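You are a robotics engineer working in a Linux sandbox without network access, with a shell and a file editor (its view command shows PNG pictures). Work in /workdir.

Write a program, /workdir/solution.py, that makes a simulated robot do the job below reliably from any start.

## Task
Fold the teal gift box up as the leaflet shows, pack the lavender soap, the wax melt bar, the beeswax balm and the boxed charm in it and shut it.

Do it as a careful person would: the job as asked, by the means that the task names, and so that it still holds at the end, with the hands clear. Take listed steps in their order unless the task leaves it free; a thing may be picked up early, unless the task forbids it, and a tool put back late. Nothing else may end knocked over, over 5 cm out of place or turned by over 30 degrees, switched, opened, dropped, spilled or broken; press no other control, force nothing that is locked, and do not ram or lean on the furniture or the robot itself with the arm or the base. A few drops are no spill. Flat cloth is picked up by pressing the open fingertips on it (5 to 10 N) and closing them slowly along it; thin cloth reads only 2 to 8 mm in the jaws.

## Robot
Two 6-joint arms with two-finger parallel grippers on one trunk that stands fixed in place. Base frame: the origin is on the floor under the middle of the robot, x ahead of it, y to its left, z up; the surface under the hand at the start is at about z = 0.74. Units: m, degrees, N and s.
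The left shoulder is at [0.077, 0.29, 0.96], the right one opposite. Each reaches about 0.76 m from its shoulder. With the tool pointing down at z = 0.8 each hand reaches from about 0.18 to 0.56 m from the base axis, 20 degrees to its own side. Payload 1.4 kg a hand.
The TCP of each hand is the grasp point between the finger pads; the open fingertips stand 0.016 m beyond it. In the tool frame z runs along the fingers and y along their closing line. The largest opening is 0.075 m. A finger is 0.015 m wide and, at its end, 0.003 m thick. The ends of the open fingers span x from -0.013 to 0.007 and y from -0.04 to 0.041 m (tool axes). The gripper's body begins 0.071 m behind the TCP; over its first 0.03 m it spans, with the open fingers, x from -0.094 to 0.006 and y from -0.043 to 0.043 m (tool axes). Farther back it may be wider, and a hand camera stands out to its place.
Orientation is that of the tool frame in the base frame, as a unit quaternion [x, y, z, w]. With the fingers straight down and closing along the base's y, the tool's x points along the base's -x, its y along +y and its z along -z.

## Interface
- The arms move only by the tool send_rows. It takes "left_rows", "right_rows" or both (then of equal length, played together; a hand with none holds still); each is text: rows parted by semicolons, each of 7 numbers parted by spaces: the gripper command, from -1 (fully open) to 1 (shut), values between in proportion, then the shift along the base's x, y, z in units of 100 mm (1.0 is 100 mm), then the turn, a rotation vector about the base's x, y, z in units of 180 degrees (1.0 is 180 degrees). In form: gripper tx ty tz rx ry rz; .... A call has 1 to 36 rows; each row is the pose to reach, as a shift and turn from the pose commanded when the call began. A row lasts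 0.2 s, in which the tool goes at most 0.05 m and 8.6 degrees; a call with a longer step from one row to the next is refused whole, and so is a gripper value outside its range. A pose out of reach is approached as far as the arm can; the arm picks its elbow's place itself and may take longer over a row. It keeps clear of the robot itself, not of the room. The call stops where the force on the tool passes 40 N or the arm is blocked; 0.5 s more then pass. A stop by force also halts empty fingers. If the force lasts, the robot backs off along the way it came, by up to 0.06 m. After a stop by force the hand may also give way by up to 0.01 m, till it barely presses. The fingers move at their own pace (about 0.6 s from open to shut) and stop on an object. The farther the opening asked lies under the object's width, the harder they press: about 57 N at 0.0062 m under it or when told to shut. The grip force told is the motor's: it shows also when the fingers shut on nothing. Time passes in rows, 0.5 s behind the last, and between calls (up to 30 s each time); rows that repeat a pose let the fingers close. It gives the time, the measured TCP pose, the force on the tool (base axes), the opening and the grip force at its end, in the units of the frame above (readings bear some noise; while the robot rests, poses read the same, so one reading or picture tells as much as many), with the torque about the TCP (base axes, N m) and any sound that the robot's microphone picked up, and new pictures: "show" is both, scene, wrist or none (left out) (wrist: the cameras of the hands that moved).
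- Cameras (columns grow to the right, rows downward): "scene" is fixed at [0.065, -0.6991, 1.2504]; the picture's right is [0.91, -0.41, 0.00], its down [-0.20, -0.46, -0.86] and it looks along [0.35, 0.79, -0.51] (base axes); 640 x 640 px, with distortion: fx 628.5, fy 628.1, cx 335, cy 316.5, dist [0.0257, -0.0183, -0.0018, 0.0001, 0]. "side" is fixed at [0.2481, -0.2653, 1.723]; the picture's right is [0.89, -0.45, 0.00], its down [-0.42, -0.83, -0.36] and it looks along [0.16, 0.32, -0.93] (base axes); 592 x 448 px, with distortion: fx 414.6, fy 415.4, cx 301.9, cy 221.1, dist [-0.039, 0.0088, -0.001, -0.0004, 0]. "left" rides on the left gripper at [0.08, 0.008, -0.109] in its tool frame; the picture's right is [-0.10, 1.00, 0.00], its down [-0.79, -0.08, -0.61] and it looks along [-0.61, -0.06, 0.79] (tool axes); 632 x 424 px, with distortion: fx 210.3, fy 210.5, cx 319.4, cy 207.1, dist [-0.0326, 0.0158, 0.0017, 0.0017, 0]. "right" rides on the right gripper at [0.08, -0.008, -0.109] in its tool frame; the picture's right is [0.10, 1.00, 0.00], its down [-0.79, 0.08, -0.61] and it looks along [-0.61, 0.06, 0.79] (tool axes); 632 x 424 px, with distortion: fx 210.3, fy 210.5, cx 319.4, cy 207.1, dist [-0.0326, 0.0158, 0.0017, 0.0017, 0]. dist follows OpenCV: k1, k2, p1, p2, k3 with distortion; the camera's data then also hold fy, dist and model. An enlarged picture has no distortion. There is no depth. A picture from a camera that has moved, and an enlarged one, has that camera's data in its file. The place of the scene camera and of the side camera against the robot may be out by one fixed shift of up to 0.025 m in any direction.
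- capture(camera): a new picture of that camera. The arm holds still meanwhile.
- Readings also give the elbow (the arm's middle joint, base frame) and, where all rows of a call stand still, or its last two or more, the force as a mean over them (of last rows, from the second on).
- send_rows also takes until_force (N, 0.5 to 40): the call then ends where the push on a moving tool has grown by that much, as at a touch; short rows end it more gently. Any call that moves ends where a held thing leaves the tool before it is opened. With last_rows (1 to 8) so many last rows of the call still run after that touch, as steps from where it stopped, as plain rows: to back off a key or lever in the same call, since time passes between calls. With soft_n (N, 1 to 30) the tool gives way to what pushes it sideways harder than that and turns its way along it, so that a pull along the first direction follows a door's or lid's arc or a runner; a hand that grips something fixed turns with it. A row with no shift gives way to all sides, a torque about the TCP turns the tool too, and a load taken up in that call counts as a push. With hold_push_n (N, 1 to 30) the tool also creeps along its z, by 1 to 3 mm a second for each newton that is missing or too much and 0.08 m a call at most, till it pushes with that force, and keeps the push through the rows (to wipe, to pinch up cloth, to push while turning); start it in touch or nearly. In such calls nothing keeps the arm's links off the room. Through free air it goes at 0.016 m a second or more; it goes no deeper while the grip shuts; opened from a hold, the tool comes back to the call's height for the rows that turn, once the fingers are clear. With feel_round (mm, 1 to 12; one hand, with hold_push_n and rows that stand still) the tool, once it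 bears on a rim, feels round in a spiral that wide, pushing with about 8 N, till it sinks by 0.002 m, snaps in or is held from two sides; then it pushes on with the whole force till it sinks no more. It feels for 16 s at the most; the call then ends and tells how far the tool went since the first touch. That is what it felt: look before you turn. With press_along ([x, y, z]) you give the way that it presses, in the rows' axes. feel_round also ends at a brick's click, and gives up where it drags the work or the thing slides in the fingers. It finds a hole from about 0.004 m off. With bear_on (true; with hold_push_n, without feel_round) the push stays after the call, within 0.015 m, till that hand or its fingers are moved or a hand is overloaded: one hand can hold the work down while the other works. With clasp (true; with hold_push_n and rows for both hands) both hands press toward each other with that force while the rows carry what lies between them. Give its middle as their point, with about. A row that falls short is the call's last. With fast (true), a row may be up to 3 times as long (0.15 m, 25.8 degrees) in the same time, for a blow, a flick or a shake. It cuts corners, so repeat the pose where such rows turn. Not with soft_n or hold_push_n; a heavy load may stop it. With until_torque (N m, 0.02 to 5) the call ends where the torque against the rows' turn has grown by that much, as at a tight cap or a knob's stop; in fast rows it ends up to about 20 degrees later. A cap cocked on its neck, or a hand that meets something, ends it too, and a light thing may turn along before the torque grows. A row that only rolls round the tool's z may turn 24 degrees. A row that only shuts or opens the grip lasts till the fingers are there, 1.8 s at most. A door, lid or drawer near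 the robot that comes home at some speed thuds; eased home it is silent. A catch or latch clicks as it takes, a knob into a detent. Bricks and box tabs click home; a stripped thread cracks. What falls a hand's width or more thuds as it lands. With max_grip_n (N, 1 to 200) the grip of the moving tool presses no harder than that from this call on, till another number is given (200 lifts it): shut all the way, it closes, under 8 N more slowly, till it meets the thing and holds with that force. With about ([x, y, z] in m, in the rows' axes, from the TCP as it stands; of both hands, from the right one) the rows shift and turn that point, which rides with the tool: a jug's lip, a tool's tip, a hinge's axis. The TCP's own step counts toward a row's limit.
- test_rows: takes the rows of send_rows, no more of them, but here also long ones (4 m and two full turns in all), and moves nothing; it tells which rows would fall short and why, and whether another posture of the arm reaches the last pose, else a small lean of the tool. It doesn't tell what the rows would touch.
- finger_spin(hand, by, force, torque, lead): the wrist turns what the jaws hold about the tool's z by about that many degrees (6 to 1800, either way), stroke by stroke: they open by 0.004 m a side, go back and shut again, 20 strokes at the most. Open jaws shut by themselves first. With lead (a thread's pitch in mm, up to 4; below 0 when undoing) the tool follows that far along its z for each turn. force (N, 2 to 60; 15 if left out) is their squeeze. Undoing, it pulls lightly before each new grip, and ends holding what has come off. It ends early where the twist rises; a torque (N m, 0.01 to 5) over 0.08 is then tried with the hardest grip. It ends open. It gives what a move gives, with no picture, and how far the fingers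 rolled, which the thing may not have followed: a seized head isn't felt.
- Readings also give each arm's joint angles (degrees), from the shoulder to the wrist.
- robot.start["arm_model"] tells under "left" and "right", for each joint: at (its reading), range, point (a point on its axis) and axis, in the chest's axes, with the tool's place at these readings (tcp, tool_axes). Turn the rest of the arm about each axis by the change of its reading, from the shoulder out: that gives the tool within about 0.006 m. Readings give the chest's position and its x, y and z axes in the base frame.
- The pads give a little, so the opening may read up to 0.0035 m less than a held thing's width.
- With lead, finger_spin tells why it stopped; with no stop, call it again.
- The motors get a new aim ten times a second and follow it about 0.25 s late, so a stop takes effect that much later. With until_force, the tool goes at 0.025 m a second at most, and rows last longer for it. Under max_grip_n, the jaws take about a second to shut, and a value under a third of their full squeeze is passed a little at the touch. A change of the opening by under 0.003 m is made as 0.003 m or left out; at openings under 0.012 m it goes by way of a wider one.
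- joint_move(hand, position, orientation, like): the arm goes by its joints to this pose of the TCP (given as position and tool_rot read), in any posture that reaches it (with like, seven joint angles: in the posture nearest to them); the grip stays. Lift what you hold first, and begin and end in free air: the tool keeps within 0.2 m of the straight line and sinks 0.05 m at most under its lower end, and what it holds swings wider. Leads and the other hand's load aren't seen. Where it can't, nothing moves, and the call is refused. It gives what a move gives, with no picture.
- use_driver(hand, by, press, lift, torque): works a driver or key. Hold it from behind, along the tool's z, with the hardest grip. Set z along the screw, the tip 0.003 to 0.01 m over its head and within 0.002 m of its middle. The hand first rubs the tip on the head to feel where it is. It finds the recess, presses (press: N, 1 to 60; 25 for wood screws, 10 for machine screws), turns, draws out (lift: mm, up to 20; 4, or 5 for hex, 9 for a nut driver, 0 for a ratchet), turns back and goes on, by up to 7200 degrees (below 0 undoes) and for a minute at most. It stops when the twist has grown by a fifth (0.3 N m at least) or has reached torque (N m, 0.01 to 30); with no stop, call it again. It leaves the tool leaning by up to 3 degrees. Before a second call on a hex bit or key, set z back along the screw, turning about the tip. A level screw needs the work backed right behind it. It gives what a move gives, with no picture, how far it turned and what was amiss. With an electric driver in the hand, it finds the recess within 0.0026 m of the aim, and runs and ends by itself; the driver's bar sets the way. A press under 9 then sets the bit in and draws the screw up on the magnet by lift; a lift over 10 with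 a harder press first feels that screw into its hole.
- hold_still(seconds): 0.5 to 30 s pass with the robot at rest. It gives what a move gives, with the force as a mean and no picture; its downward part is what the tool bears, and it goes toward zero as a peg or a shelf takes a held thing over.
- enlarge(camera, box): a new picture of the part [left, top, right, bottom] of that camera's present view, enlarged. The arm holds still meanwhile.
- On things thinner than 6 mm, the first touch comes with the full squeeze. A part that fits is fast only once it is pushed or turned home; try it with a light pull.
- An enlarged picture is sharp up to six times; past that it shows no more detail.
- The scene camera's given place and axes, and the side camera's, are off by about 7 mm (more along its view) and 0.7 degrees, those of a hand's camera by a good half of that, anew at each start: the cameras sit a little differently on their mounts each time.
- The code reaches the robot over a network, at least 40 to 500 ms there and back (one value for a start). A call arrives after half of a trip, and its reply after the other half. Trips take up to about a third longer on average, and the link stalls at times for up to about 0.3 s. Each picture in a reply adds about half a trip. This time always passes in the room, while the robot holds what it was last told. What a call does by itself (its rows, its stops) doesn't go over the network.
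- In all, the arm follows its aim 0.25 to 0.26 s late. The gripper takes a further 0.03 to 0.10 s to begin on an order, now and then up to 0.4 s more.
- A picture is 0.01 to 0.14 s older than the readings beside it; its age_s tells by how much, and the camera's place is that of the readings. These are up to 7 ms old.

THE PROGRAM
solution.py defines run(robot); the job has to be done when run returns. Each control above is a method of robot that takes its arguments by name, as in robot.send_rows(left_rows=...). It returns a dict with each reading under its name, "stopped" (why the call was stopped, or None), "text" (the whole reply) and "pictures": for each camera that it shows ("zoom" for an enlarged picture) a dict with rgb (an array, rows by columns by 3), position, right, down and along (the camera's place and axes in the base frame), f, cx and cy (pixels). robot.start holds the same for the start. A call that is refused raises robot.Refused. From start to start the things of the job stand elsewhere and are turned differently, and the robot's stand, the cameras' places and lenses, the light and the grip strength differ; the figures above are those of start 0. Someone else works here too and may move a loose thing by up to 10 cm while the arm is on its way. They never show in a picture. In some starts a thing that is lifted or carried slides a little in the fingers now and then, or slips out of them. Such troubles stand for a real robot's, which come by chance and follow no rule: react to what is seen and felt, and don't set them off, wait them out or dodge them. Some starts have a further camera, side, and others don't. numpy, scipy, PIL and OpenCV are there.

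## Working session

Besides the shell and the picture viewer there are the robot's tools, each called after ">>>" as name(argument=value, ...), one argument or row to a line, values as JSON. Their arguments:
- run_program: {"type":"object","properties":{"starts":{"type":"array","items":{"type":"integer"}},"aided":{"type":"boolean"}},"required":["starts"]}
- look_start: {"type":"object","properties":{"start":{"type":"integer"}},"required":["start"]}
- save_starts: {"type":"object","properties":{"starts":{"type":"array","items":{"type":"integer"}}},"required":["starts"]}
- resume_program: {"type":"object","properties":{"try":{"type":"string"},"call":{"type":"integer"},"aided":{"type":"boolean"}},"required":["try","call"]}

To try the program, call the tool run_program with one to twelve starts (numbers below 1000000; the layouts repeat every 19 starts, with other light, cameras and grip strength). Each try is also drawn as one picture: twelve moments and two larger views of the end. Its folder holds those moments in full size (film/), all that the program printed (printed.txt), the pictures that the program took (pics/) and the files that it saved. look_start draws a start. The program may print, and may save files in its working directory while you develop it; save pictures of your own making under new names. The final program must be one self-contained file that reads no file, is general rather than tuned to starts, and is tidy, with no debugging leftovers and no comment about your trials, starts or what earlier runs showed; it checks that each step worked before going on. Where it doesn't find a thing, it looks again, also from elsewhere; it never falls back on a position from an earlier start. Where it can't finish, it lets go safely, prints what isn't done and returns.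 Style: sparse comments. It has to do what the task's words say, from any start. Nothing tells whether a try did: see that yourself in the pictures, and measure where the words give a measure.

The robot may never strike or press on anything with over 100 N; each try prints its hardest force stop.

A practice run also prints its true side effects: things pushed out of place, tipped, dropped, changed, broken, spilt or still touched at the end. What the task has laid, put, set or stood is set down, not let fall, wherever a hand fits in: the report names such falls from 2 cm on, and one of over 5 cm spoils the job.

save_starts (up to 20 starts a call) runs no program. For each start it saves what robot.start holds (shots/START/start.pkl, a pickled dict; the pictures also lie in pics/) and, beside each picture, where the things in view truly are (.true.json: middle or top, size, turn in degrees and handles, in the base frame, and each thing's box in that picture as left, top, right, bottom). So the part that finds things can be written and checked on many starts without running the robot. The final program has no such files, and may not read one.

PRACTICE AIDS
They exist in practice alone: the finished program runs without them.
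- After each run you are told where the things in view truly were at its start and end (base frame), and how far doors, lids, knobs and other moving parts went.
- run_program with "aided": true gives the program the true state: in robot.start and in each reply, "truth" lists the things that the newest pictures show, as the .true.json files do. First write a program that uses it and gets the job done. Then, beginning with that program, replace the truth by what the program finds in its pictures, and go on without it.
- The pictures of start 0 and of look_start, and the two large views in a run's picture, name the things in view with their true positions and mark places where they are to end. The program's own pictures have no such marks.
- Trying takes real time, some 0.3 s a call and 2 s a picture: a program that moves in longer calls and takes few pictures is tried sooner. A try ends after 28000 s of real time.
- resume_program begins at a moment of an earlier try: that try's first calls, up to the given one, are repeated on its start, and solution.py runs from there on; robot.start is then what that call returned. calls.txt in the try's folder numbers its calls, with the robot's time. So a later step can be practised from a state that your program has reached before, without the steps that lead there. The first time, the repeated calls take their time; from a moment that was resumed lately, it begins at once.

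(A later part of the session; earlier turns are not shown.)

```bash
cd /workdir; cat dev/p4_box.py dev/p5_rig.py
```

```text
X, Y, Z = np.eye(3)


def mirrored(outline):
    return [(x, -y) for x, y in outline[::-1]]


def whole(half):
    return half + mirrored(half)


def blank_panels():
    """Name: parent, a point on the crease, outward direction, outline; in mm, x toward the lid, y to the left."""
    panels = {
        'base': (None, (0, 0), X, whole([(76.5, 91.5), (-76.5, 91.5)])),
        'front wall': ('base', (-76.5, 0), -X, whole([(-76.5, 93.5), (-123, 93.5)])),
        'wall top': ('front wall', (-121.6, 0), -X, whole([(-121.6, 89.5), (-128.5, 89.5)])),
        'inner wall': ('wall top', (-128.5, 0), -X,
                       whole([(-128.5, 89), (-173, 86.7), (-173, 68), (-176, 66.5), (-176, 34.5), (-173, 33)])),
        'back wall': ('base', (76.5, 0), X, whole([(123.5, 92.5), (76.5, 92.5)])),
        'lid': ('back wall', (121.5, 0), X, whole([(268, 88.3), (121.5, 88.3)])),
        'lid flap': ('lid', (264.5, 0), X, whole([(305, 71), (264.5, 83.5)]))}
    paired = {
        'side': ('base', (0, 91.5), Y, [(74.5, 91.5), (74.5, 137.3), (-74.5, 137.3), (-74.5, 91.5)]),
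        'front ear': ('side', (-73.2, 91.5), -X,
                      [(-73.2, 95.5), (-73.2, 135.5), (-112.5, 135.5), (-133, 125.5), (-133, 95.5)]),
        'back ear': ('side', (73.2, 91.5), X, [(127, 95.5), (127, 125.5), (107, 135.5), (73.2, 135.5), (73.2, 95.5)]),
        'lid wing': ('lid', (195, 87), Y, [(260.5, 87), (247, 125), (171, 125), (155.5, 117), (143, 108.5),
                                           (135.5, 101), (131, 94), (130, 87)])}
    for side, sign in SIGN.items():
        for name, (parent, (x, y), out, outline) in paired.items():
            panels[f'{side} {name}'] = (f'{side} side' if parent == 'side' else parent, (x, y * sign),
                                        out * [1, sign, 1], outline if sign > 0 else mirrored(outline))
    return panels


class Panel:
    def __init__(self, parent, crease, out, outline):
        self.parent, self.out, self.axis = parent, out, np.cross(out, Z)
        self.crease = np.r_[MM * np.array(crease), CARD / 2]
        self.outline = np.c_[MM * np.array(outline), np.full(len(outline), CARD / 2)]
        self.length = ((self.outline - self.crease) @ out).max()
        self.rim = np.vstack([np.linspace(a, b, 2 + int(np.linalg.norm(b - a) / 0.012))[1:]
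                              for a, b in zip(self.outline, np.roll(self.outline, -1, 0))])


PANELS = {name: Panel(*spec) for name, spec in blank_panels().items()}


class Box:
    def __init__(self, pose, angles=None):
        self.pose = pose
        self.angles = dict.fromkeys(PANELS, 0.0) | (angles or {})

    def bent(self, angles):
        return Box(self.pose, self.angles | angles)

    def frames(self):
        frames = {None: self.pose}
        for name, panel in PANELS.items():
            frames[name] = frames[panel.parent] @ about(panel.crease, turn(panel.axis * np.radians(self.angles[name])))
        return frames

    def balls(self, without=()):
        frames = self.frames()
        points = np.vstack([carry(frames[name], panel.rim) for name, panel in PANELS.items() if name not in without])
        return np.c_[points, np.full(len(points), CARD / 2)]

    def at(self, x, y, z=0):
        return carry(self.pose, MM * np.array([x, y, z]))

    def way(self, direction):
        return self.pose[:3, :3] @ direction

OPEN = 0.075
Aim = namedtuple('Aim', 'pose opening force')


class Trouble(Exception):
    pass


def other(hand):
    return SIDES[hand == 'left']


def heading(v):
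    return np.degrees(np.arctan2(v[1], v[0]))


def attitude(yaw, lean=(0, 0, 0)):
    """Fingers down with their wide edge toward yaw; then the hand leans over by the vector lean (degrees)."""
    return turn(np.radians(np.cross(Z, lean))) @ rz(yaw) @ DOWN


def fingertip(R, opening, finger):
    """The lowest point of a rounded fingertip, in tool axes."""
    down = unit([-R[2, 0], 0, max(-R[2, 2], 0.2)])
    return np.array([0.0005 + 0.003 * np.clip(down[0] / 0.14, -1, 1), finger * (opening / 2 + 0.0005), 0.0135]) \
        + 0.0025 * down


def tip_at(point, R, opening=0.0, finger=0, force=(0, 0, 0)):
    return Aim(frame(point - R @ fingertip(R, opening, finger), R), opening, np.array(force, float))


def tool_at(pose, opening=OPEN, force=(0, 0, 0)):
    return Aim(pose, opening, np.array(force, float))


class Rig:
    """Moves the two arms, with feed-forward for their friction and for the push that is asked for."""

    def __init__(self, robot):
        self.robot = robot
        self.arms = {hand: Arm(hand, robot.start) for hand in SIDES}
        self.box = None
        self.clutter = {}

    def call(self, name, **arguments):
        reply = getattr(self.robot, name)(**arguments)
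        if 'left_position' in reply:
            for arm in self.arms.values():
                arm.read(reply)
        return reply

    def send(self, steps, **options):
        """Plays, for each hand, a list of (joint order, opening)."""
        rows = {hand: [] for hand in steps}
        last = {hand: self.arms[hand].order for hand in steps}
        for step in zip(*steps.values()):
            gaps = [gap(self.arms[hand].fk(last[hand]), self.arms[hand].fk(q)) for hand, (q, _) in zip(steps, step)]
            parts = 1 + int(max(max(np.linalg.norm(d[:3]) / 0.045, np.linalg.norm(d[3:]) / 0.14) for d in gaps))
            for hand, (q, opening) in zip(steps, step):
                rows[hand] += [(between, opening) for between in np.linspace(last[hand], q, parts + 1)[1:]]
                last[hand] = q
        for first in range(0, len(next(iter(rows.values()))), 36):
            texts = {hand + '_rows': self.arms[hand].rows(rows[hand][first:first + 36]) for hand in rows}
            reply = self.call('send_rows', **texts, **options)
            if reply['stopped']:
                for arm in self.arms.values():
                    arm.slacken()
                raise Trouble(reply['stopped'])
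            for hand in rows:
                self.arms[hand].adrift |= f'{hand} hand out of reach' in reply['text']

    def resync(self, hand):
        """Rows are relative, so after one that fell short the command is set afresh."""
        arm = self.arms[hand]
        like = np.insert(np.degrees(arm.order), 2, 0.0)
        self.call('joint_move', hand=hand, position=arm.sent[:3, 3].tolist(),
                  orientation=Rotation.from_matrix(arm.sent[:3, :3]).as_quat().tolist(), like=like.tolist())
        arm.adrift = False

    def move(self, paths, step=0.03, hold=0):
        """Takes each hand in straight lines through its aims."""
        last = {hand: self.arms[hand].aim() for hand in paths}
        fine = {hand: [] for hand in paths}
        for aims in zip(*paths.values()):
            gaps = [gap(last[hand].pose, aim.pose) for hand, aim in zip(paths, aims)]
            parts = max(max(np.linalg.norm(d[:3]) / step, np.linalg.norm(d[3:]) / 0.1,
                            np.linalg.norm(aim.force - last[hand].force) / 3 - 0.99, 0.1)
                        for hand, d, aim in zip(paths, gaps, aims))
            for hand, d, aim in zip(paths, gaps, aims):
                a, last[hand] = last[hand], aim
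                fine[hand] += [Aim(nudged(a.pose, d * s), a.opening + s * (aim.opening - a.opening),
                                   a.force + s * (aim.force - a.force))
                               for s in np.linspace(0, 1, 1 + int(np.ceil(parts)))[1:]]
        joints = {hand: self.joints(hand, fine[hand], self.arms[hand].goal) for hand in paths}
        if None in joints.values():
            raise Trouble('a hand cannot reach there')
        steps = {hand: [self.arms[hand].head_for(q, aim.opening, aim.force) for q, aim in zip(joints[hand], fine[hand])]
                 for hand in paths}
        self.send({hand: rows + rows[-1:] * hold for hand, rows in steps.items()})

    def settle(self, hand, tries=2):
        """Trims away what friction leaves between the goal and the readings."""
        arm = self.arms[hand]
        for _ in range(tries):
            error = gap(arm.fk(arm.q), arm.fk(arm.goal))
            if np.linalg.norm(error[:3]) < 0.0008 and np.linalg.norm(error[3:]) < 0.02:
                return
            way = np.clip((arm.goal - arm.q) / np.radians(0.12), -1, 1)
            over = np.clip((arm.order - arm.q) * way, 0.8 * arm.FRICTION, 1.8 * arm.FRICTION)
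            order = np.where(np.abs(way) < 1, arm.order + (arm.goal - arm.q) / 2, arm.goal + way * over)
            arm.drag = np.clip((order - arm.goal) / arm.FRICTION, -1, 1)
            self.send({hand: [(order, arm.width)] * 3})

    def grip(self, hand, opening, squeeze=None):
        arm = self.arms[hand]
        arm.width = opening
        self.send({hand: [(arm.order, opening)]}, **({'max_grip_n': squeeze} if squeeze else {}))

    def tip(self, hand, finger=0):
        arm = self.arms[hand]
        pose = arm.pose()
        return carry(pose, fingertip(pose[:3, :3], arm.opening, finger))

    def obstacles(self, box=None):
        box = box or self.box
        return np.vstack([np.empty((0, 4)), *self.clutter.values()] + ([box.balls()] if box else []))

    def room(self, hand, q, opening, obstacles, fingers=True):
        balls = body(self.arms[hand], q, opening)
        if not fingers:
            balls = balls[:-2 * len(FINGER)]
        return min(off_trunk(balls), (balls[:, 2] - balls[:, 3]).min() - TABLE, apart(balls, obstacles))

    def joints(self, hand, aims, q=None):
        """Joint readings along these aims, or None if one is out of reach."""
        arm, found = self.arms[hand], []
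        for aim in aims:
            q = arm.solve(aim.pose, arm.seed(aim.pose) if q is None else q)
            if q is None:
                return None
            found.append(q)
        return found

    def travel(self, hand, aim, hold=0):
        """Goes to the aim through free air, round the box and the other arm."""
        arm, partner = self.arms[hand], self.arms[other(hand)]
        ends = self.joints(hand, [aim])
        if ends is None:
            raise Trouble(f'the {hand} hand cannot reach there')
        if arm.adrift:
            self.resync(hand)
        start, end = arm.goal, ends[0]
        obstacles = np.vstack([self.obstacles()] + [body(partner, q, partner.opening) for q in (partner.q, partner.order)])
        opening = max(arm.opening, aim.opening)
        need = min(0.025, *(self.room(hand, q, opening, obstacles) - 0.002 for q in (start, end)))

        def free(a, b):
            between = np.linspace(a, b, 3 + int(np.abs(b - a).max() / 0.06))[1:-1]
            return all(self.room(hand, q, opening, obstacles) > need for q in between)

        def lifted(q, shift):
            pose = arm.fk(q + arm.slack(q))
            return arm.solve(frame(pose[:3, 3] + shift, pose[:3, :3]), q)

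        out = Y * SIGN[hand]
        shifts = [0.04 * Z, 0.09 * Z, 0.06 * (Z + out), 0.1 * Z + 0.14 * out, 0.14 * Z - 0.05 * X, 0.05 * (Z + X)]
        stops = [q for q in (lifted(q, shift) for q in (start, end) for shift in shifts) if q is not None]
        stops += self.joints(hand, [rest_aim(hand)])
        route = shortest([start, end] + stops, free)
        if route is None:
            raise Trouble(f'the {hand} hand finds no way')
        rows = [arm.head_for(q, aim.opening, np.zeros(3)) for a, b in zip(route, route[1:])
                for q in np.linspace(a, b, 2 + int(np.abs(b - a).max() / 0.13))[1:]]
        self.send({hand: rows + rows[-1:] * hold})


def rest_aim(hand):
    return tool_at(frame([0.33, 0.3 * SIGN[hand], 0.93], DOWN))


def shortest(stops, free):
    """The shortest chain of free joint moves from stops[0] to stops[1]."""
    queue, done = [(0.0, [0])], set()
    while queue:
        cost, chain = heapq.heappop(queue)
        here = chain[-1]
        if here in done or len(chain) > 1 and not free(stops[chain[-2]], stops[here]):
            continue
        if here == 1:
            return [stops[k] for k in chain]
        done.add(here)
        for k in set(range(len(stops))) - done:
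            heapq.heappush(queue, (cost + np.abs(stops[k] - stops[here]).max() + 0.05, chain + [k]))
    return None
```

```bash
cd /workdir; cat dev/p7_fold.py
```

```text
Plan = namedtuple('Plan', 'score hand stroke balls')
SET = 0.56


def level(v):
    return unit(v * [1, 1, 0])


def ramp(x, xs, ys):
    return float(np.interp(x, xs, ys))


def rated(rig, hand, stroke, obstacles):
    """Scores a stroke by its nearness to joint limits and obstacles; over 1 is comfortable."""
    arm, aims = rig.arms[hand], stroke.keys()
    joints = rig.joints(hand, aims)
    if joints is None:
        return Plan(-9, hand, stroke, None)
    score = min(min(arm.margin(q) / 12, 0.4 + rig.room(hand, q, aim.opening, obstacles, False) / 0.025)
                for q, aim in zip(joints, aims))
    # The robot keeps its commands, not just its arms, clear of itself; a push is commanded well past the touch.
    balls = np.vstack([body(arm, arm.pushing(q, aim.force), aim.opening) for q, aim in zip(joints, aims)
                       if aim.force.any()] + [body(arm, q, aim.opening) for q, aim in zip(joints, aims)])
    return Plan(min(score, 0.4 + off_trunk(balls) / 0.025, 1) - stroke.cost, hand, stroke, balls)


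def best(plans, what):
    plan = max(plans, key=lambda plan: plan.score)
    if plan.score < -0.3:
        raise Trouble(f'no hand can {what}')
    return plan


class Pin:
    """Shut fingers that hold the card down and take up a share of the other hand's push."""

    def __init__(self, spot, R, weight, against, cost):
        self.spot, self.R, self.weight, self.against, self.cost = spot, R, weight, against, cost

    def aim(self, height):
        return tip_at(self.spot + Z * height, self.R)

    def bracing(self, force):
        return tip_at(self.spot, self.R, force=-self.weight * Z - 0.4 * force * [1, 1, 0])

    def keys(self):
        return [self.aim(0), self.aim(0.06), self.bracing(0 * Z), self.bracing(self.against)]


def plan_pin(rig, work, spots, weight, box):
    hand, plans = other(work.hand), []
    standing = rig.obstacles(box)
    standing = standing[standing[:, 2] + standing[:, 3] > TABLE + 0.01]
    against = max((aim.force for aim in work.stroke.keys()), key=np.linalg.norm)
    for rank, spot in enumerate(spots):
        reach = level(spot - rig.arms[hand].points[0])
        away = level(spot - work.balls[-1, :3])
        for yaw, lean, pitch in itertools.product((0, -45, 45, -90, 90), (10, 25, 35), (-10, 0, 15, 30)):
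            pin = Pin(spot, attitude(heading(reach) + yaw, lean * away - pitch * reach), weight, against,
                      0.05 * rank + (abs(yaw) + 2 * lean + abs(pitch)) / 1000)
            plan = rated(rig, hand, pin, standing)
            if plan.score > 0:
                real = plan.balls[-4 * BALLS:]
                room = min(apart(plan.balls, work.balls) / 0.03, 0.5 + apart(real, standing) / 0.015)
                plans.append(plan._replace(score=min(plan.score, room - pin.cost)))
    return best(plans + [Plan(-9, hand, None, None)], 'hold the card down')


def press(rig, plan):
    pin = plan.stroke
    rig.travel(plan.hand, pin.aim(0.06))
    rig.move({plan.hand: [pin.aim(0.008)]})
    rig.move({plan.hand: [pin.aim(0), pin.bracing(0 * Z)]}, step=0.008)


def let_up(rig, plan):
    rig.move({plan.hand: [plan.stroke.aim(0), plan.stroke.aim(0.06)]}, step=0.02)


class Flip:
    """One finger lifts a flat panel by its edge and turns it over its crease."""
    OPENING = 0.03

    def __init__(self, box, name, top, along, finger, pitch):
        panel = PANELS[name]
        self.out, self.axis = box.way(panel.out), box.way(panel.axis)
        self.crease = carry(box.pose, panel.crease) + along * self.axis
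        self.length = 0.0965 if name == 'front wall' else panel.length
        self.top, self.finger, self.pitch = top, finger, pitch
        self.push, self.lift = (10, 4.5) if name == 'front wall' else (16, 8)
        self.cost = abs(along) * 3 + abs(pitch - 8) / 300

    def attitude(self, lean):
        z = -turn(self.axis * np.radians(-lean)) @ Z
        y = self.finger * np.cross(self.axis, z)
        return np.stack([np.cross(y, z), y, z], 1) @ ry(-self.pitch)

    def aim(self, out, up, lean, force=(0, 0, 0)):
        point = self.crease + self.out * out + Z * (up - CARD / 2)
        return tip_at(point, self.attitude(lean), self.OPENING, self.finger, force)

    def radial(self, angle):
        return turn(self.axis * np.radians(angle)) @ self.out

    def round(self, angle, radius, lean, turning=0.0, inward=0.0):
        radial = self.radial(angle)
        force = turning * np.cross(self.axis, radial) - inward * radial
        return tip_at(self.crease + radius * radial, self.attitude(lean), self.OPENING, self.finger, force)

    def keys(self):
        return [self.aim(self.length + 0.01, 0.05, 12), self.round(0, self.length, 12, 0, self.push),
                self.round(28, self.length, 12, self.lift, 0.8 * self.push), self.aim(self.length + 0.012, 0.004, 30),
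                self.round(90, self.length - 0.007, 30, 6), self.round(self.top, self.length - 0.007, 30, 8),
                self.aim(0.035, 0.07, 30)]


def plan_flip(rig, box, name, top, kind=Flip):
    obstacles = rig.obstacles(box)
    return best([rated(rig, hand, kind(box, name, top, along, finger, pitch), obstacles)
                 for hand in SIDES for finger in (-1, 1) for along in (0, -0.025, 0.025)
                 for pitch in (8, 15, 22, 29, 35)], 'fold the ' + name)


def pry(rig, hand, flip, pin):
    """Presses the pad against the cut edge and rolls the panel off the table."""
    def braced(aims, step):
        rig.move({hand: aims, other(hand): [pin.bracing(aim.force) for aim in aims]}, step)

    edge, out = flip.length, flip.out
    rig.travel(hand, flip.aim(edge + 0.011, 0.05, 12))
    rig.move({hand: [flip.aim(edge + 0.009, 0.01, 12)]})
    rig.settle(hand)
    braced([flip.aim(edge + 0.005, 0, 12), flip.aim(edge + 0.005, 0, 12, -2 * Z),
            flip.aim(edge, 0, 12, -3 * out - 2 * Z), flip.aim(edge, 0, 12, -flip.push * out - 2 * Z)], 0.005)
    slip = rig.tip(hand, flip.finger) - flip.crease - edge * out
    steps = [(2, 0.25, 1), (5, 0.5, 1), (9, 0.75, 1), (14, 0.94, 1), (19, 1, 0.94), (24, 1, 0.88), (28, 1, 0.81)]
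    aims = [flip.round(angle, edge, 12, flip.lift * up, flip.push * inward) for angle, up, inward in steps]
    braced([aim._replace(pose=frame(slip) @ aim.pose) for aim in aims], 0.02)
    tip = rig.tip(hand, flip.finger) - flip.crease
    braced([flip.aim(tip @ out + 0.005, tip[2], 12), flip.aim(edge + 0.012, 0.6 * tip[2], 12),
            flip.aim(edge + 0.012, 0.006, 30)], 0.015)
    return slip, tip


def sweep(rig, hand, finger, crease, axis, aim_at, angles, force, most):
    """Follows aim_at(angle, force) round the crease, pushing harder where the fingertip trails."""
    arm = rig.arms[hand]
    for last, angle in zip(angles, list(angles[1:]) + [angles[-1]] * 3):
        between = np.linspace(last, angle, 2 + int(abs(angle - last) / 8))[1:]
        rig.move({hand: [aim_at(a, force) for a in between]}, step=0.02)
        aim = aim_at(angle, force)
        goal = carry(aim.pose, fingertip(aim.pose[:3, :3], aim.opening, finger))
        way = unit(np.cross(axis, goal - crease))
        lag = (goal - rig.tip(hand, finger)) @ way
        if angle == angles[-1] and lag < 0.0015:
            break
        levers = way @ arm.jacobian(arm.q)[1][:3]
        force = float(np.clip(force + 0.7 * lag / (levers ** 2 / arm.STIFFNESS).sum(), 0, most))
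    return lag, force


def turn_over(rig, hand, flip, angle, seconds):
    """Hooks the finger under the lifted edge, overfolds the panel and lets it spring back."""
    edge, radius = flip.length, flip.length - 0.007
    force = 0.195 / radius
    reach, up = edge * np.cos(np.radians(angle)), max(0.001, edge * np.sin(np.radians(angle)) - 0.0086)
    rig.move({hand: [flip.aim(reach + 0.005, up, 30), flip.aim(reach - 0.006, up, 30, -3 * flip.out)]
              + [flip.round(a - 3, radius, 30, force, 3) for a in np.arange(angle + 5, 101, 10)]}, step=0.02)
    done = sweep(rig, hand, flip.finger, flip.crease, flip.axis, lambda a, f: flip.round(a, radius, 30, f, 1),
          [97, (97 + flip.top) / 2, flip.top], force, 12)
    rig.call('hold_still', seconds=seconds)
    rig.note('top', done)
    rig.move({hand: [flip.round(flip.top - 20, radius, 30, 2)]
              + [flip.round(a, radius, 30) for a in np.arange(flip.top - 40, 55, -20)]
              + [flip.aim(0.035, 0.045, 30), flip.aim(0.035, 0.07, 30)]}, step=0.02)


def astride(frames, name, place, finger, lean):
    """The tool pose with a standing panel between the fingertips, leaning in the panel's plane."""
    y = finger * frames[name][:3, 2]
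    z = turn(np.radians(np.cross(Z, lean))) @ -Z
    z = unit(z - y * (z @ y))
    return frame(carry(frames[name], place) - 0.016 * z, np.stack([np.cross(y, z), y, z], 1))


def toward_shoulder(rig, hand, point):
    return level(rig.arms[hand].points[0] - point)


class Roll(Flip):
    """The front goes up, over the ears and down inside, led by the inner finger."""

    def lead(self, angle, share=1.0):
        if angle <= 90:
            pivot, radius = self.crease, 0.085
        elif angle <= 180:
            pivot, radius = self.crease + 0.0451 * Z, 0.04
        else:
            pivot, radius = self.crease + 0.0451 * Z - 0.0069 * self.out, 0.033
        point = pivot + radius * self.radial(angle)
        opening = ramp(angle, [50, 130], [0, 0.045]) if angle < 180 else (self.crease - point) @ self.out + 0.003
        R = self.attitude(ramp(angle, [40, 90, 170], [40, 20, 0]))
        return tip_at(point, R, opening, -self.finger, share * 0.19 / radius * self.radial(angle + 90))

    def clamp(self, opening, up=0.0):
        return tip_at(self.crease - 0.0035 * self.out + (0.01 + up) * Z, self.attitude(0), opening)

    def keys(self):
        return super().keys()[:3] + [self.lead(a) for a in (10, 50, 90, 135, 180, 260)] + [self.clamp(0.03, 0.06)]


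def roll_over(rig, hand, roll, angle):
    edge = roll.length * roll.radial(angle) + roll.crease - 0.011 * Z
    rig.move({hand: [tip_at(edge + 0.012 * roll.out, roll.attitude(40)), tip_at(edge - 0.008 * roll.out, roll.attitude(40))]
              + [roll.lead(a) for a in np.arange(angle + 5, 86, 8)]}, step=0.015)
    rig.note('85')
    for angles in ([90, 105, 120, 135], [150, 165, 180], [195, 210, 225], [240, 250, 260]):
        rig.move({hand: [roll.lead(a) for a in angles]}, step=0.008)
        rig.note(angles[-1], carry(invert(rig.box.pose), rig.tip(hand, -roll.finger)) * 1000)
    rig.move({hand: [roll.clamp(0.013)]})
    rig.grip(hand, 0.0, 30)
    rig.note('squeezed', rig.arms[hand].opening)
    rig.grip(hand, 0.03)
    rig.move({hand: [roll.clamp(0.03, 0.06)]})
    rig.note('free')


class Tuck:
    """Shut fingertips swing an ear inward round its upright crease, pushing low down at first."""

    def __init__(self, box, name, top, skew, pitch):
        panel = PANELS[name]
        self.flat, self.out = box.way(panel.out), box.way(PANELS[panel.parent].out)
        self.axis = np.cross(self.out, self.flat)
        self.crease = carry(box.pose, panel.crease * [1, 1, 0]) + 0.001 * self.out
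        self.top = top
        self.yaw = heading(turn(self.axis * np.radians(skew)) @ self.flat)
        self.leans = [self.lean(angle, slack, pitch) for angle, slack in ((15, -0.2), (top, 0.4))]
        self.cost = sum(np.linalg.norm(lean) for lean in self.leans) / 150

    def way(self, angle):
        return turn(self.axis * np.radians(angle + 90)) @ self.flat

    def lean(self, angle, slack, pitch):
        """The least lean at which the tip, not the finger's flank, meets the ear."""
        way = self.way(angle)
        for more in range(0, 60, 4):
            lean = pitch - more * way
            flanks = np.array([(x, y, -1) for x in (0, -0.8) for y in (-0.2, 0.2)]) @ attitude(self.yaw, lean).T
            if (flanks @ way / flanks[:, 2]).max() < slack:
                break
        return lean

    def aim(self, angle, force=0.0, up=0.0):
        s = ramp(angle, [25, self.top - 10], [0, 1])
        point = self.crease + self.way(angle - 90) * ramp(angle, [20, 70], [0.044, 0.036])
        return tip_at(point + Z * (up + ramp(angle, [25, 75], [0.013, 0.028])),
                      attitude(self.yaw, (1 - s) * self.leans[0] + s * self.leans[1]), force=force * self.way(angle))

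    def keys(self):
        return [self.aim(-28, up=0.05), self.aim(-28), self.aim(40, 2.5), self.aim(80, 2.5), self.aim(self.top + 15, 3),
                self.aim(40, up=0.045)]


def plan_tuck(rig, box, name, top, hands=SIDES):
    obstacles, spot = rig.obstacles(box), carry(box.pose, PANELS[name].crease)
    return best([rated(rig, hand, Tuck(box, name, top, skew, pitch * toward_shoulder(rig, hand, spot)), obstacles)
                 for hand in hands for skew in range(-120, 50, 15) for pitch in (-10, 0, 12, 24)],
                'fold the ' + name)


def swing_in(rig, hand, tuck, seconds):
    rig.travel(hand, tuck.aim(-28, up=0.05))
    rig.move({hand: [tuck.aim(-28)]})
    rig.move({hand: [tuck.aim(-10), tuck.aim(5, 1.5)] + [tuck.aim(a, 2.5) for a in (20, 35, 50, 65, 80)]}, step=0.01)
    done = sweep(rig, hand, 0, tuck.crease, tuck.axis, tuck.aim, [80, tuck.top], 2, 6)
    rig.call('hold_still', seconds=seconds)
    rig.note('top', done)
    rig.move({hand: [tuck.aim(a) for a in np.linspace(tuck.top, 40, 5)[1:]] + [tuck.aim(40, up=0.045)]}, step=0.02)


class Haul:
    """A standing side wall serves as the handle by which the box slides over the table."""
    OPENING = 0.03

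    def __init__(self, boxes, name, along, finger, lean):
        panel = PANELS[name]
        self.place = panel.crease + along * X + 0.02 * panel.out
        self.boxes, self.name, self.finger, self.lean = boxes, name, finger, lean
        self.cost = np.linalg.norm(lean) / 150 + abs(along - 0.025) * 2

    def aim(self, box, opening=0.0, up=0.0):
        return tool_at(frame(up * Z) @ astride(box.frames(), self.name, self.place, self.finger, self.lean), opening)

    def keys(self):
        return [self.aim(self.boxes[0], self.OPENING, 0.05)] + [self.aim(box) for box in self.boxes[::2]] \
            + [self.aim(self.boxes[-1], self.OPENING, 0.05)]


def slide_path(box, pose, share):
    """Places of the box on its way to the pose, kept from swinging out beyond either end."""
    swing = wrap(heading(pose[:3, 0]) - heading(box.pose[:3, 0]))
    limit = max(box.balls()[:, 0].max(), Box(pose, box.angles).balls()[:, 0].max())
    boxes = []
    for s in np.linspace(0, share, 2 * int(abs(swing * share) / 25) + 3):
        here = frame(box.pose[:3, 3] + s * (pose[:3, 3] - box.pose[:3, 3]), rz(s * swing) @ box.pose[:3, :3])
        here[0, 3] -= max(0, Box(here, box.angles).balls()[:, 0].max() - limit)
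        boxes.append(Box(here, box.angles))
    return boxes


def plan_haul(rig, box, pose):
    walls = [f'{side} side' for side in SIDES if box.angles[f'{side} side'] > 55]
    plans = []
    for share in (1, 0.7, 0.4):
        boxes = slide_path(box, pose, share)
        for hand, name, along, finger, lean in itertools.product(SIDES, walls, (0.025, -0.01), (-1, 1), (0, 15, 30)):
            haul = Haul(boxes, name, along, finger, lean * toward_shoulder(rig, hand, box.pose[:3, 3]))
            haul.cost += (1 - share) * 0.4 + 0.3 * (share < 1)
            plans.append(rated(rig, hand, haul, np.empty((0, 4))))
    return best(plans, 'move the box')


def drag(rig, hand, haul):
    first, last = haul.boxes[0], haul.boxes[-1]
    rig.travel(other(hand), rest_aim(other(hand)))
    rig.travel(hand, haul.aim(first, haul.OPENING, 0.05))
    rig.move({hand: [haul.aim(first, haul.OPENING)]}, step=0.02)
    rig.grip(hand, 0.0, 25)
    rig.note('grip', rig.arms[hand].opening)
    rig.move({hand: [haul.aim(box) for box in haul.boxes[1:]]}, step=0.02, hold=2)
    rig.grip(hand, haul.OPENING)
    rig.box = last
    rig.move({hand: [haul.aim(last, haul.OPENING, 0.05)]}, step=0.02)
```

```bash
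cd /workdir; cat dev/x_dev.py dev/e10.py dev/x_cal.py; cat dev/fake.py
```

```text
import pickle, time
np.set_printoptions(suppress=True, linewidth=200, precision=2)
class Dev(Rig):
    def __init__(s,robot):
        s.calls=0; s.log=[]; s.truth={}; s.time=0; s.views={h:[] for h in SIDES}; super().__init__(robot); s.take(robot.start)
    def take(s,r):
        if r.get('pictures'):
            for t in r.get('truth',[]): s.truth[t['name'].replace('teal gift box ','')]=t|{'call':s.calls}
    def call(s,name,**kw):
        r=super().call(name,**kw); s.calls+=1; s.time=r.get('time',s.time); s.take(r)
        s.log.append(dict(call=s.calls,name=name,r=r,q={h:a.q.copy() for h,a in s.arms.items()},order={h:a.order.copy() for h,a in s.arms.items()},pose={h:a.pose() for h,a in s.arms.items()},mount={h:a.mount for h,a in s.arms.items()}))
        extra=[(k+': '+str(v))[:200] for k,v in r.items() if not (k in('stopped','text','time','pictures','truth') or k.startswith(('left_','right_','chest')) or 'joints allow' in k or k=='taken' or 'of its own' in k or k==r['stopped'] or k=='stops so far')]
        if r['stopped'] or extra: print('!',s.calls,r['stopped'],extra)
        return r
    def checkpoint(s,name):
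        pickle.dump(s.__dict__|dict(robot=None,log=[],box=(s.box.pose,s.box.angles),arms={h:a.__dict__ for h,a in s.arms.items()}),open(name+'.pkl','wb'))
        print('checkpoint',name,'call',s.calls,'t',s.time)
    @classmethod
    def resume(c,robot,path):
        s=c.__new__(c); s.__dict__.update(pickle.load(open('/workdir/runs/'+path,'rb'))); s.robot=robot; s.box=Box(*s.box)
        for h,d in list(s.arms.items()): s.arms[h]=Arm.__new__(Arm); s.arms[h].__dict__.update(d)
        return s
    def save(s): pickle.dump(s.log,open('log.pkl','wb'))
    def true_box(s):
        b=s.truth['teal gift box']; return Box(frame([*b['centre'][:2],TABLE],rz(b['yaw']+90)),{k:t['now'] for k,t in s.truth.items() if 'now' in t})
    def note(s,*what,cam='side'):
        s.call('capture',camera=cam); b=s.truth['teal gift box']
        print(s.calls,*what,b['centre'],b['yaw'],b['tilt'],' '.join(''.join(w[0] for w in k.split())+k[-1]+'=%d'%t['now'] for k,t in s.truth.items() if 'now' in t and t['call']==s.calls and abs(t['now'])>1.5))
    def refresh(s,*what):
        s.note(*what); s.box=s.true_box()
        s.clutter={k:np.array([[*t['centre'][:2],0.735,0.035]]) for k,t in s.truth.items() if k in ITEMS}
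ITEMS=('lavender soap','wax melt bar','beeswax balm','boxed charm')
def calibrate(g):
    g.box=g.true_box(); B=g.box.pose; box=(B[:2,3],np.radians(heading(B[:3,0])-90))
    g.move({h:[rest_aim(h)] for h in SIDES}); print(g.arms['left'].q,g.time); g.resync('left'); print(g.arms['left'].q,g.time)
    for h in SIDES:
        sg=SIGN[h]; arm=g.arms[h]; c=g.box.at(40*abs(B[1,0]),0); c[0]=np.clip(c[0],0.33,0.45); c[1]=np.clip(c[1],-0.1,0.1)
        for k,(p,lean) in enumerate([([0,0.06*sg,0.12],0*Y),([0,0.12*sg,0.06],45*sg*Y),([0,0.02*sg,0.06],0*Y)]):
            g.travel(h,tool_at(frame(c+p,attitude(0,lean-25*X*(c[0]-0.33)/0.12))),hold=4)
            if k==0:
                f=apex(g.call('enlarge',camera=h,box=[225,145,415,272])['pictures']['zoom'],arm.mount,arm.opening,(-1,1))
                arm.mount=fit_mount(f,arm.mount)
            look(g,h,box)
        g.travel(h,rest_aim(h))
    g.refresh('cal')
def do_flip(g,name,top,spots,seconds=4,push=16,lift=8,kind=Flip):
    work=plan_flip(g,g.box,name,top,kind); pin=plan_pin(g,work,[g.box.at(*s,3) for s in spots],25,g.box); f=work.stroke
    print(name,work.hand,round(work.score,2),f.pitch,'pin',round(pin.score,2),round(apart(pin.balls,work.balls)*1000),carry(invert(g.box.pose),pin.stroke.spot)*1000,pin.stroke.R[:,2])
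    press(g,pin)
    for k in range(3):
        slip,tip=pry(g,work.hand,f,pin.stroke); g.note('pried',slip*1000,tip*1000,cam=work.hand); a=g.truth[name]['now']
        if a>4: break
        g.move({work.hand:[f.aim(f.length+0.012,0.05,12)]})
    else: raise Trouble('flat')
    if kind is Roll: roll_over(g,work.hand,f,a+0.5*g.truth['wall top']['now']+0.5*g.truth['inner wall']['now'])
    else: turn_over(g,work.hand,f,a,seconds)
    let_up(g,pin); g.refresh(name); g.travel(work.hand,rest_aim(work.hand))
def do_ear(g,name,top):
    sd=name.split()[0]; e=1 if 'back' in name else -1
    work=plan_tuck(g,g.box,name,top,(sd,)); pin=plan_pin(g,work,[g.box.at(-e*25,-SIGN[sd]*35,3),g.box.at(150,-SIGN[sd]*40,3)],14,g.box)
    print(name,work.hand,round(work.score,2),round(work.stroke.yaw),round(pin.score,2))
    press(g,pin); swing_in(g,work.hand,work.stroke,3); let_up(g,pin); g.refresh(name)
    if e<0: g.travel(work.hand,rest_aim(work.hand))
def do_move(g,x,y,yaw):
    for k in range(3):
        T=frame([x,y,TABLE],rz(yaw)); d=gap(g.box.pose,T)
        if np.linalg.norm(d[:3])<0.012 and abs(d[5])<0.06: return
        p=plan_haul(g,g.box,T); print('haul',p.hand,p.stroke.name,round(p.score,2)); drag(g,p.hand,p.stroke); g.refresh('moved'); g.travel(p.hand,rest_aim(p.hand))
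def do_park(g,name,to):
    t=g.truth[name]; h='left' if to[1]>0 else 'right'; p=np.array([*t['centre'][:2],TABLE+0.02]); g.clutter.pop(name,0)
    n=toward_shoulder(g,h,p); yaw=heading(-n)
    if 'balm' not in name: yaw+=wrap(t['yaw']+(0 if t['size'][0]>t['size'][1] else 90)-yaw,180)
    R=next(R for R in (attitude(yaw,k*n) for k in (0,10,20,30,40)) if g.joints(h,[tool_at(frame(p+z*Z,R)) for z in (0,0.07)]))
    q=np.array([*to,p[2]+0.001]); A=lambda p,z,o:tool_at(frame(p+z*Z,R),o)
    g.travel(h,A(p,0.06,OPEN)); g.move({h:[A(p,0,OPEN)]},step=0.02); g.grip(h,0,12); print(name,g.arms[h].opening)
    g.move({h:[A(p,0.04,0),A(q,0.04,0),A(q,0.01,0),A(q,0,0)]},hold=1); g.grip(h,OPEN); g.move({h:[A(q,0.06,OPEN)]})
def run(robot):
    g=Dev(robot)
    try:
        calibrate(g); g.checkpoint('cal')
        do_park(g,'boxed charm',(0.45,-0.42)); do_park(g,'beeswax balm',(0.33,-0.42)); g.travel('right',rest_aim('right')); g.refresh('parked')
        do_flip(g,'left side',135,[(0,-15),(0,-35)]); do_move(g,0.355,0,0); g.checkpoint('A')
        do_flip(g,'right side',135,[(0,15),(0,35)]); g.checkpoint('sides')
        for sd in SIDES: do_ear(g,sd+' back ear',118); do_ear(g,sd+' front ear',105)
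        g.checkpoint('ears')
        for sd in SIDES: do_flip(g,sd+' lid wing',165,[(190,-SIGN[sd]*35),(190,-SIGN[sd]*55)],lift=6.5)
        g.checkpoint('wings')
        do_move(g,0.39,0.0,-90); g.checkpoint('B')
        do_flip(g,'front wall',90,[(30,0),(30,40),(30,-40)],push=10,lift=4.5,kind=Roll); g.checkpoint('front')
    finally: g.save()

def apex(pic, mount, opening, fingers):
    cam=camera(pic); cam.update(p=mount[:3,3],R=mount[:3,:3]); V=cv2.GaussianBlur(pic['rgb'].max(-1).astype('f4'),(0,0),0.8); out=[]
    for f in fingers:
        P=np.array([0.0055,f*(opening/2+0.003),0.016]); q=project(cam,P); up=unit(q-project(cam,P-[0,0,0.002]))
        up=unit(project(cam,P+[0.002,0,0])-q)
        r=int(cam['fx']*0.075); x,y=q.astype(int); x0,y0=max(x-r,0),max(y-r,0); sub=V[y0:y+int(1.5*r),x0:x+r]
        lo,hi=np.percentile(sub[-r//3:],5),np.median(sub[:r//3]); m=(sub<(lo+hi)/2+0.05*(hi-lo)).astype('u1')
        n,lab,st,_=cv2.connectedComponentsWithStats(m); k=1+np.argmax(st[1:,4]); ys,xs=np.nonzero(lab==k)
        pts=np.c_[xs+x0,ys+y0].astype(float); hgt=pts@up; top=pts[hgt>hgt.max()-cam['fx']*0.004].mean(0); top+=up*(hgt.max()+0.3-top@up)
        out.append((P,top,cam))
    return out
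def fit_mount(found, mount):
    d=np.zeros(3)
    res=lambda d:np.concatenate([(project(dict(c,p=c['p']+d),P)-q)/c['fx']*0.15 for P,q,c in found])
    for _ in range(4):
        r=res(d); J=np.stack([(res(d+e*1e-5)-r)/1e-5 for e in np.eye(3)],1); d-=np.linalg.lstsq(J,r,rcond=None)[0]
    print('mount',(d*1000).round(1),(res(d)*1000).round(1))
    return frame(mount[:3,3]+d,mount[:3,:3])
def look(g,h,box):
    arm=g.arms[h]; pic=g.call('capture',camera=h)['pictures'][h]; cam=camera(pic); T=arm.pose()@arm.mount; cam.update(p=T[:3,3],R=T[:3,:3])
    c,n,m=fit_cam(cam,pic['rgb'],box); true=frame(c['p'],c['R'])@invert(arm.mount); e=gap(arm.pose(),true)
    print('look',h,n,round(m,2),(e[:3]*1000).round(1),np.degrees(e[3:]).round(1))
    g.views[h].append((arm.q.copy(),true)); arm.local=np.zeros(6)
    W=np.array([1,1,1,.25,.25,.25])/0.001
    A=[];Y=[]
    for q,T in g.views[h]:
        tau=arm.weight(q); qq=q+arm.slack(q); F,J=arm.jacobian(qq)
        A.append(np.hstack([J,J*tau])*W[:,None]); Y.append(gap(F,T)*W)
    pr=np.r_[[0.06]*6,np.radians([0.01,0.08,0.2,0.7,0.7,0.01])]; x0=np.r_[arm.offset,arm.flex-arm.FLEX]
    A=np.vstack(A+[np.diag(1/pr)]); Y=np.concatenate(Y+[-x0/pr]); x=np.linalg.lstsq(A,Y,rcond=None)[0]
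    arm.offset=arm.offset+x[:6]; arm.flex=arm.flex+x[6:]
    return true
def setup(robot):
    g=Rig(robot); t=[t for t in robot.start['truth'] if t['name']=='teal gift box'][0]
    g.box=(np.array(t['centre'][:2]),np.radians(t['yaw'])); g.B=B=frame([*t['centre'][:2],TABLE],rz(t['yaw']+90))
    g.move(**{h:[(frame([0.33,0.22*SIGN[h],0.93],DOWN),0.075)] for h in SIDES})
    for h in SIDES:
        sg=SIGN[h]; arm=g.arms[h]
        for k,(p,R) in enumerate([([0,0.06*sg,0.12],DOWN),([0,0.12*sg,0.06],rx(-45*sg)@DOWN),([0,0.02*sg,0.06],DOWN)]):
            g.move(hold=5,**{h:[(B@frame(p,R),0.075)]})
            if k==0:
                f=apex(g.call('enlarge',camera=h,box=[225,145,415,272])['pictures']['zoom'],arm.mount,arm.opening,(-1,1))
                arm.mount=fit_mount(f,arm.mount)
            look(g,h,g.box)
        g.move(**{h:[(B@frame([0,0.16*sg,0.12],rx(-25*sg)@DOWN),0.075)]})
    g.checkpoint('cal')
    return g
def at(g,p,R,opening=0.0,finger=0,F=(0,0,0)):
    return (g.B@frame(np.array(p)*MM-R@tip_point(opening,finger),R),opening,g.B[:3,:3]@np.array(F,float))
def tip_now(g,h,finger):
    a=g.arms[h]; return (carry(invert(g.B)@a.pose(),tip_point(a.opening,finger))*1000).round(1)
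def angs(g,cam,*names):
    g.call('capture',camera=cam); b=g.truth['teal gift box']
    return {k:g.truth[k]['now'] for k in names if g.truth[k]['call']==g.calls},b['centre'],b['yaw'],b['tilt']
def sweep(g,h,c,axis,p0,angles,R,opening=0.0,finger=0,f=0.0,fmax=10,radial=0.0,extra=(0,0,0),tol=1.5,verbose=True,watch=None,step=0.006):
    c=np.array(c,float); axis=unit(axis); p0=np.array(p0,float); c=c+axis*((p0-c)@axis); r0=p0-c; arm=g.arms[h]
    rot=lambda a:turn(axis*np.radians(a))
    def where():
        d=tip_now(g,h,finger)-c; return np.degrees(np.arctan2(np.cross(r0,d)@axis,r0@d)),np.linalg.norm(d-axis*(d@axis))
    now=angles[0]; last=angles[0]
    for k,a in enumerate(list(angles[1:])+[angles[-1]]*4):
        pts=[]
        for x in np.linspace(last,a,2+int(abs(a-last)/8))[1:]:
            m=now+(x-last); n=unit(rot(m)@r0); t=np.cross(axis,n)
            pts.append(at(g,c+rot(x)@r0,R(x) if callable(R) else R,opening,finger,f*t-radial*n+extra))
        g.move(step=step,hold=0,**{h:pts}); last=a
        m,r=where(); now=a+wrap(m-a); lag=np.radians(a-now)*np.linalg.norm(r0)
        if verbose: print(g.calls,'  cmd',round(a,1),'is',round(now,1),'r',round(r,1),'f',round(f,1),tip_now(g,h,finger),(g.B[:3,:3].T@arm.force).round(1),angs(g,h,*watch) if watch else '')
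        if k>=len(angles)-2 and lag<tol: break
        J=arm.jacobian(arm.q)[1][:3]; t=g.B[:3,:3]@np.cross(axis,unit(rot(now)@r0)); C=t@J@np.diag(1/arm.STIFFNESS)@J.T@t*1000
        f=float(np.clip(f+0.7*lag/C,0,fmax))
    return now,f
# kinematic stand-in for the robot: checks that a program runs through
import pickle,sys,json,glob,os
import numpy as np
os.chdir('/tmp')
exec(compile(open('/workdir/solution.py').read(),'/workdir/solution.py','exec'))
k=sys.argv[1]; st=pickle.load(open(f'/workdir/shots/{k}/start.pkl','rb')); T={}
for f in glob.glob(f'/workdir/shots/{k}/pics/*.true.json'):
    d=json.load(open(f)); d=d if isinstance(d,list) else d['things']
    for t in d: T[t['name']]=t
st['truth']=list(T.values())
class Fake:
    start=st; t=0
    def reply(s):
        r=dict(stopped=None,time=round(s.t,1),text='')
        for h,a in RIG.arms.items():
            q=np.zeros(7); q[Arm.JOINTS]=np.degrees(a.goal); r.update({h+'_joint angles':q,h+'_position':a.fk(a.goal)[:3,3],h+'_opening':a.width,h+'_wrist_force':[0,0,0]})
        return r
    def send_rows(s,**kw):
        for k,v in kw.items():
            if k.endswith('_rows'):
                a=np.array([r.split() for r in v.split(';')],float); d=np.diff(np.vstack([np.zeros(7),a]),axis=0); assert len(a)<=36 and np.linalg.norm(d[:,1:4],axis=1).max()<0.5
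        s.t+=0.2*len(a)+0.7; return s.reply()
    def hold_still(s,seconds): s.t+=seconds; return s.reply()
    def capture(s,camera): return dict(stopped=None)
_i=Dev.__init__
def init(s,r):
    global RIG; RIG=s; _i(s,r)
Dev.__init__=init
def calibrate(g): g.box=g.true_box(); g.move({h:[rest_aim(h)] for h in SIDES})
def note(s,*w,cam=None):
    for n in PANELS: s.truth[n]={'now':17}
Dev.note=note
def refresh(s,w):
    if w in PANELS: s.box=s.box.bent({w:78 if 'side' in w else 90} if w!='front wall' else {w:90,'wall top':90,'inner wall':90})
Dev.refresh=refresh
run(Fake())
```

View /workdir/start0/pics/000_scene.png

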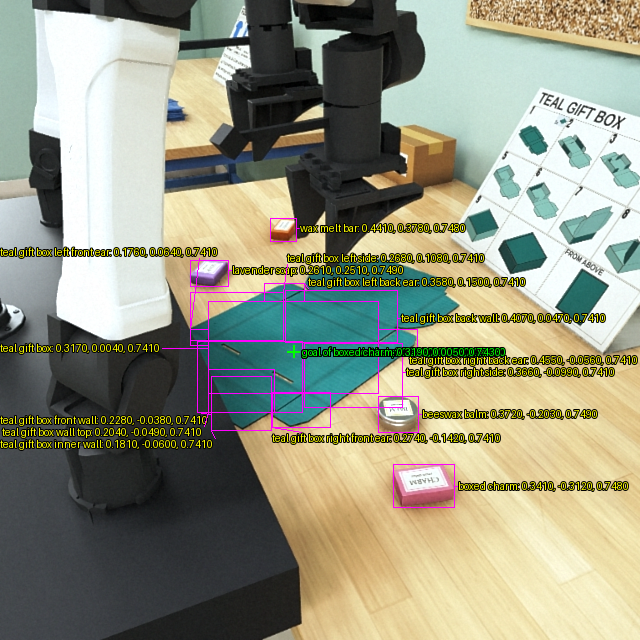

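```bash
cd /workdir; ls runs | tail -20; ls runs/027_start11; cat runs/027_start11/printed.txt | cut -c1-220 | tail -60; ls pics | head
```

```text
010_start6
011_start6
012_start6
013_start6
014_start6
015_start6
016_start6
017_start6
018_start6
019_start6
020_start6
021_start6
022_start6
023_start6
024_start6
025_start6
026_start11
026_start6
027_start11
027_start6
A.pkl
cal.pkl
calls.txt
ears.pkl
film
film.png
log.pkl
pics
printed.txt
sides.pkl
solution.py
19 cal [0.321, -0.014, 0.741] -98.0 0 
checkpoint cal call 19 t 29.4
boxed charm 0.0354
beeswax balm 0.0464
33 parked [0.321, -0.014, 0.741] -98.0 0 
left side left 1.0 8 pin 0.89 32 [  0. -15.   3.] [ 0.09  0.15 -0.98]
44 pried [-0.71 -5.68 -0.05] [ 4.81 32.37 24.62] [0.321, -0.014, 0.741] -98.0 0 lse=12
49 top (np.float64(0.0007776954711786868), 5.786260205920983) [0.321, -0.014, 0.741] -98.0 0 lse=136 lfer=-4 lber=-4
52 left side [0.321, -0.014, 0.742] -98.0 0 lse=78
haul left left side 1.0
58 grip 0.0023 [0.321, -0.014, 0.742] -98.0 0 lse=78
62 moved [0.352, 0.002, 0.742] -91.0 0 lse=78
checkpoint A call 63 t 108.3
right side right 1.0 8 pin 0.91 35 [ 0. 15.  3.] [ 0.13 -0.4  -0.91]
74 pried [-1.11  6.4   0.62] [ -1.62 -32.97  23.77] [0.353, 0.002, 0.741] -91.0 0 rse=12 lse=78
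79 top (np.float64(0.00044678583897395395), 6.735733896392492) [0.353, 0.002, 0.741] -91.0 0 rse=135 lse=78 rber=-2 rfer=-2
82 right side [0.353, 0.002, 0.742] -91.0 0 rse=78 lse=78
checkpoint sides call 83 t 146.8
left back ear left 0.92 74 0.91
92 top (np.float64(-0.019089560689522087), 2) [0.356, 0.005, 0.741] -91.0 0 rse=78 lse=78
95 left back ear [0.357, 0.005, 0.742] -91.0 0 rse=78 lse=78
left front ear left 0.75 59 0.95
104 top (np.float64(-0.005671713222598363), 2) [0.357, 0.005, 0.741] -91.0 0 rse=78 lse=84 lfer=132
107 left front ear [0.357, 0.005, 0.742] -91.0 0 rse=78 lse=76 lfer=75
right back ear right 0.92 -76 0.89
117 top (np.float64(-0.004365004554937952), 2) [0.357, 0.005, 0.742] -91.0 0 rse=72 lse=76 rber=145
120 right back ear [0.357, 0.005, 0.742] -91.0 0 rse=71 lse=76 rber=83
right front ear right 0.61 -61 0.98
! 121 None ['left hand out of reach, approached as far as the arm can: row 6 (row 6: the arm would meet the other arm; short by 0.007 m and 2.0 degrees)']
! 122 None ['left hand out of reach, approached as far as the arm can: row 1 (row 1: the arm would meet the other arm; short by 0.004 m and 0.0 degrees)']
! 123 None ['left hand out of reach, approached as far as the arm can: row 1 (row 1: the arm would meet the other arm; short by 0.007 m and 0.0 degrees)']
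! 124 None ['right hand out of reach, approached as far as the arm can: row 1 (row 1: the arm would meet the other arm; short by 0.024 m and 2.0 degrees)']
! 125 None ['right hand out of reach, approached as far as the arm can: row 2 (row 2: the arm would meet the other arm; short by 0.026 m and 0.0 degrees)']
! 126 None ['right hand out of reach, approached as far as the arm can: row 1 (row 1: the arm would meet the other arm; short by 0.01 m and 2.0 degrees)']
! 127 None ['right hand out of reach, approached as far as the arm can: row 2 (row 2: the arm would meet the other arm; short by 0.005 m and 5.0 degrees)']
129 top (np.float64(-0.16707633844873218), 2) [0.357, 0.005, 0.742] -91.0 0 rse=71 lse=76 lfer=75 rber=83
132 right front ear [0.338, 0.006, 0.742] -94.0 0 rse=71 lse=76 lfer=75 rber=83
checkpoint ears call 134 t 251.2
left lid wing left 1.0 8 pin 0.89 40 [190. -55.   3.] [ 0.39  0.48 -0.79]
! 137 stopped in row 9 (right hand): the arm was blocked (hand on something outside); the commanded pose is now the measured one ['stops so far: 1', 'stopped in row 9 (right hand): the arm was blocked (hand on something 
Traceback (most recent call last):
  File "solution.py", line 1034, in run
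    for sd in SIDES: do_flip(g,sd+' lid wing',165,[(190,-SIGN[sd]*35),(190,-SIGN[sd]*55)],lift=6.5)
                     ~~~~~~~^^^^^^^^^^^^^^^^^^^^^^^^^^^^^^^^^^^^^^^^^^^^^^^^^^^^^^^^^^^^^^^^^^^^^^^
  File "solution.py", line 996, in do_flip
    press(g,pin)
    ~~~~~^^^^^^^
  File "solution.py", line 684, in press
    rig.move({plan.hand: [pin.aim(0), pin.bracing(0 * Z)]}, step=0.008)
    ~~~~~~~~^^^^^^^^^^^^^^^^^^^^^^^^^^^^^^^^^^^^^^^^^^^^^^^^^^^^^^^^^^^
  File "solution.py", line 514, in move
    self.send({hand: rows + rows[-1:] * hold for hand, rows in steps.items()})
    ~~~~~~~~~^^^^^^^^^^^^^^^^^^^^^^^^^^^^^^^^^^^^^^^^^^^^^^^^^^^^^^^^^^^^^^^^^
  File "solution.py", line 483, in send
    raise Trouble(reply['stopped'])
<run_path>.Trouble: stopped in row 9 (right hand): the arm was blocked (hand on something outside); the commanded pose is now the measured one
```

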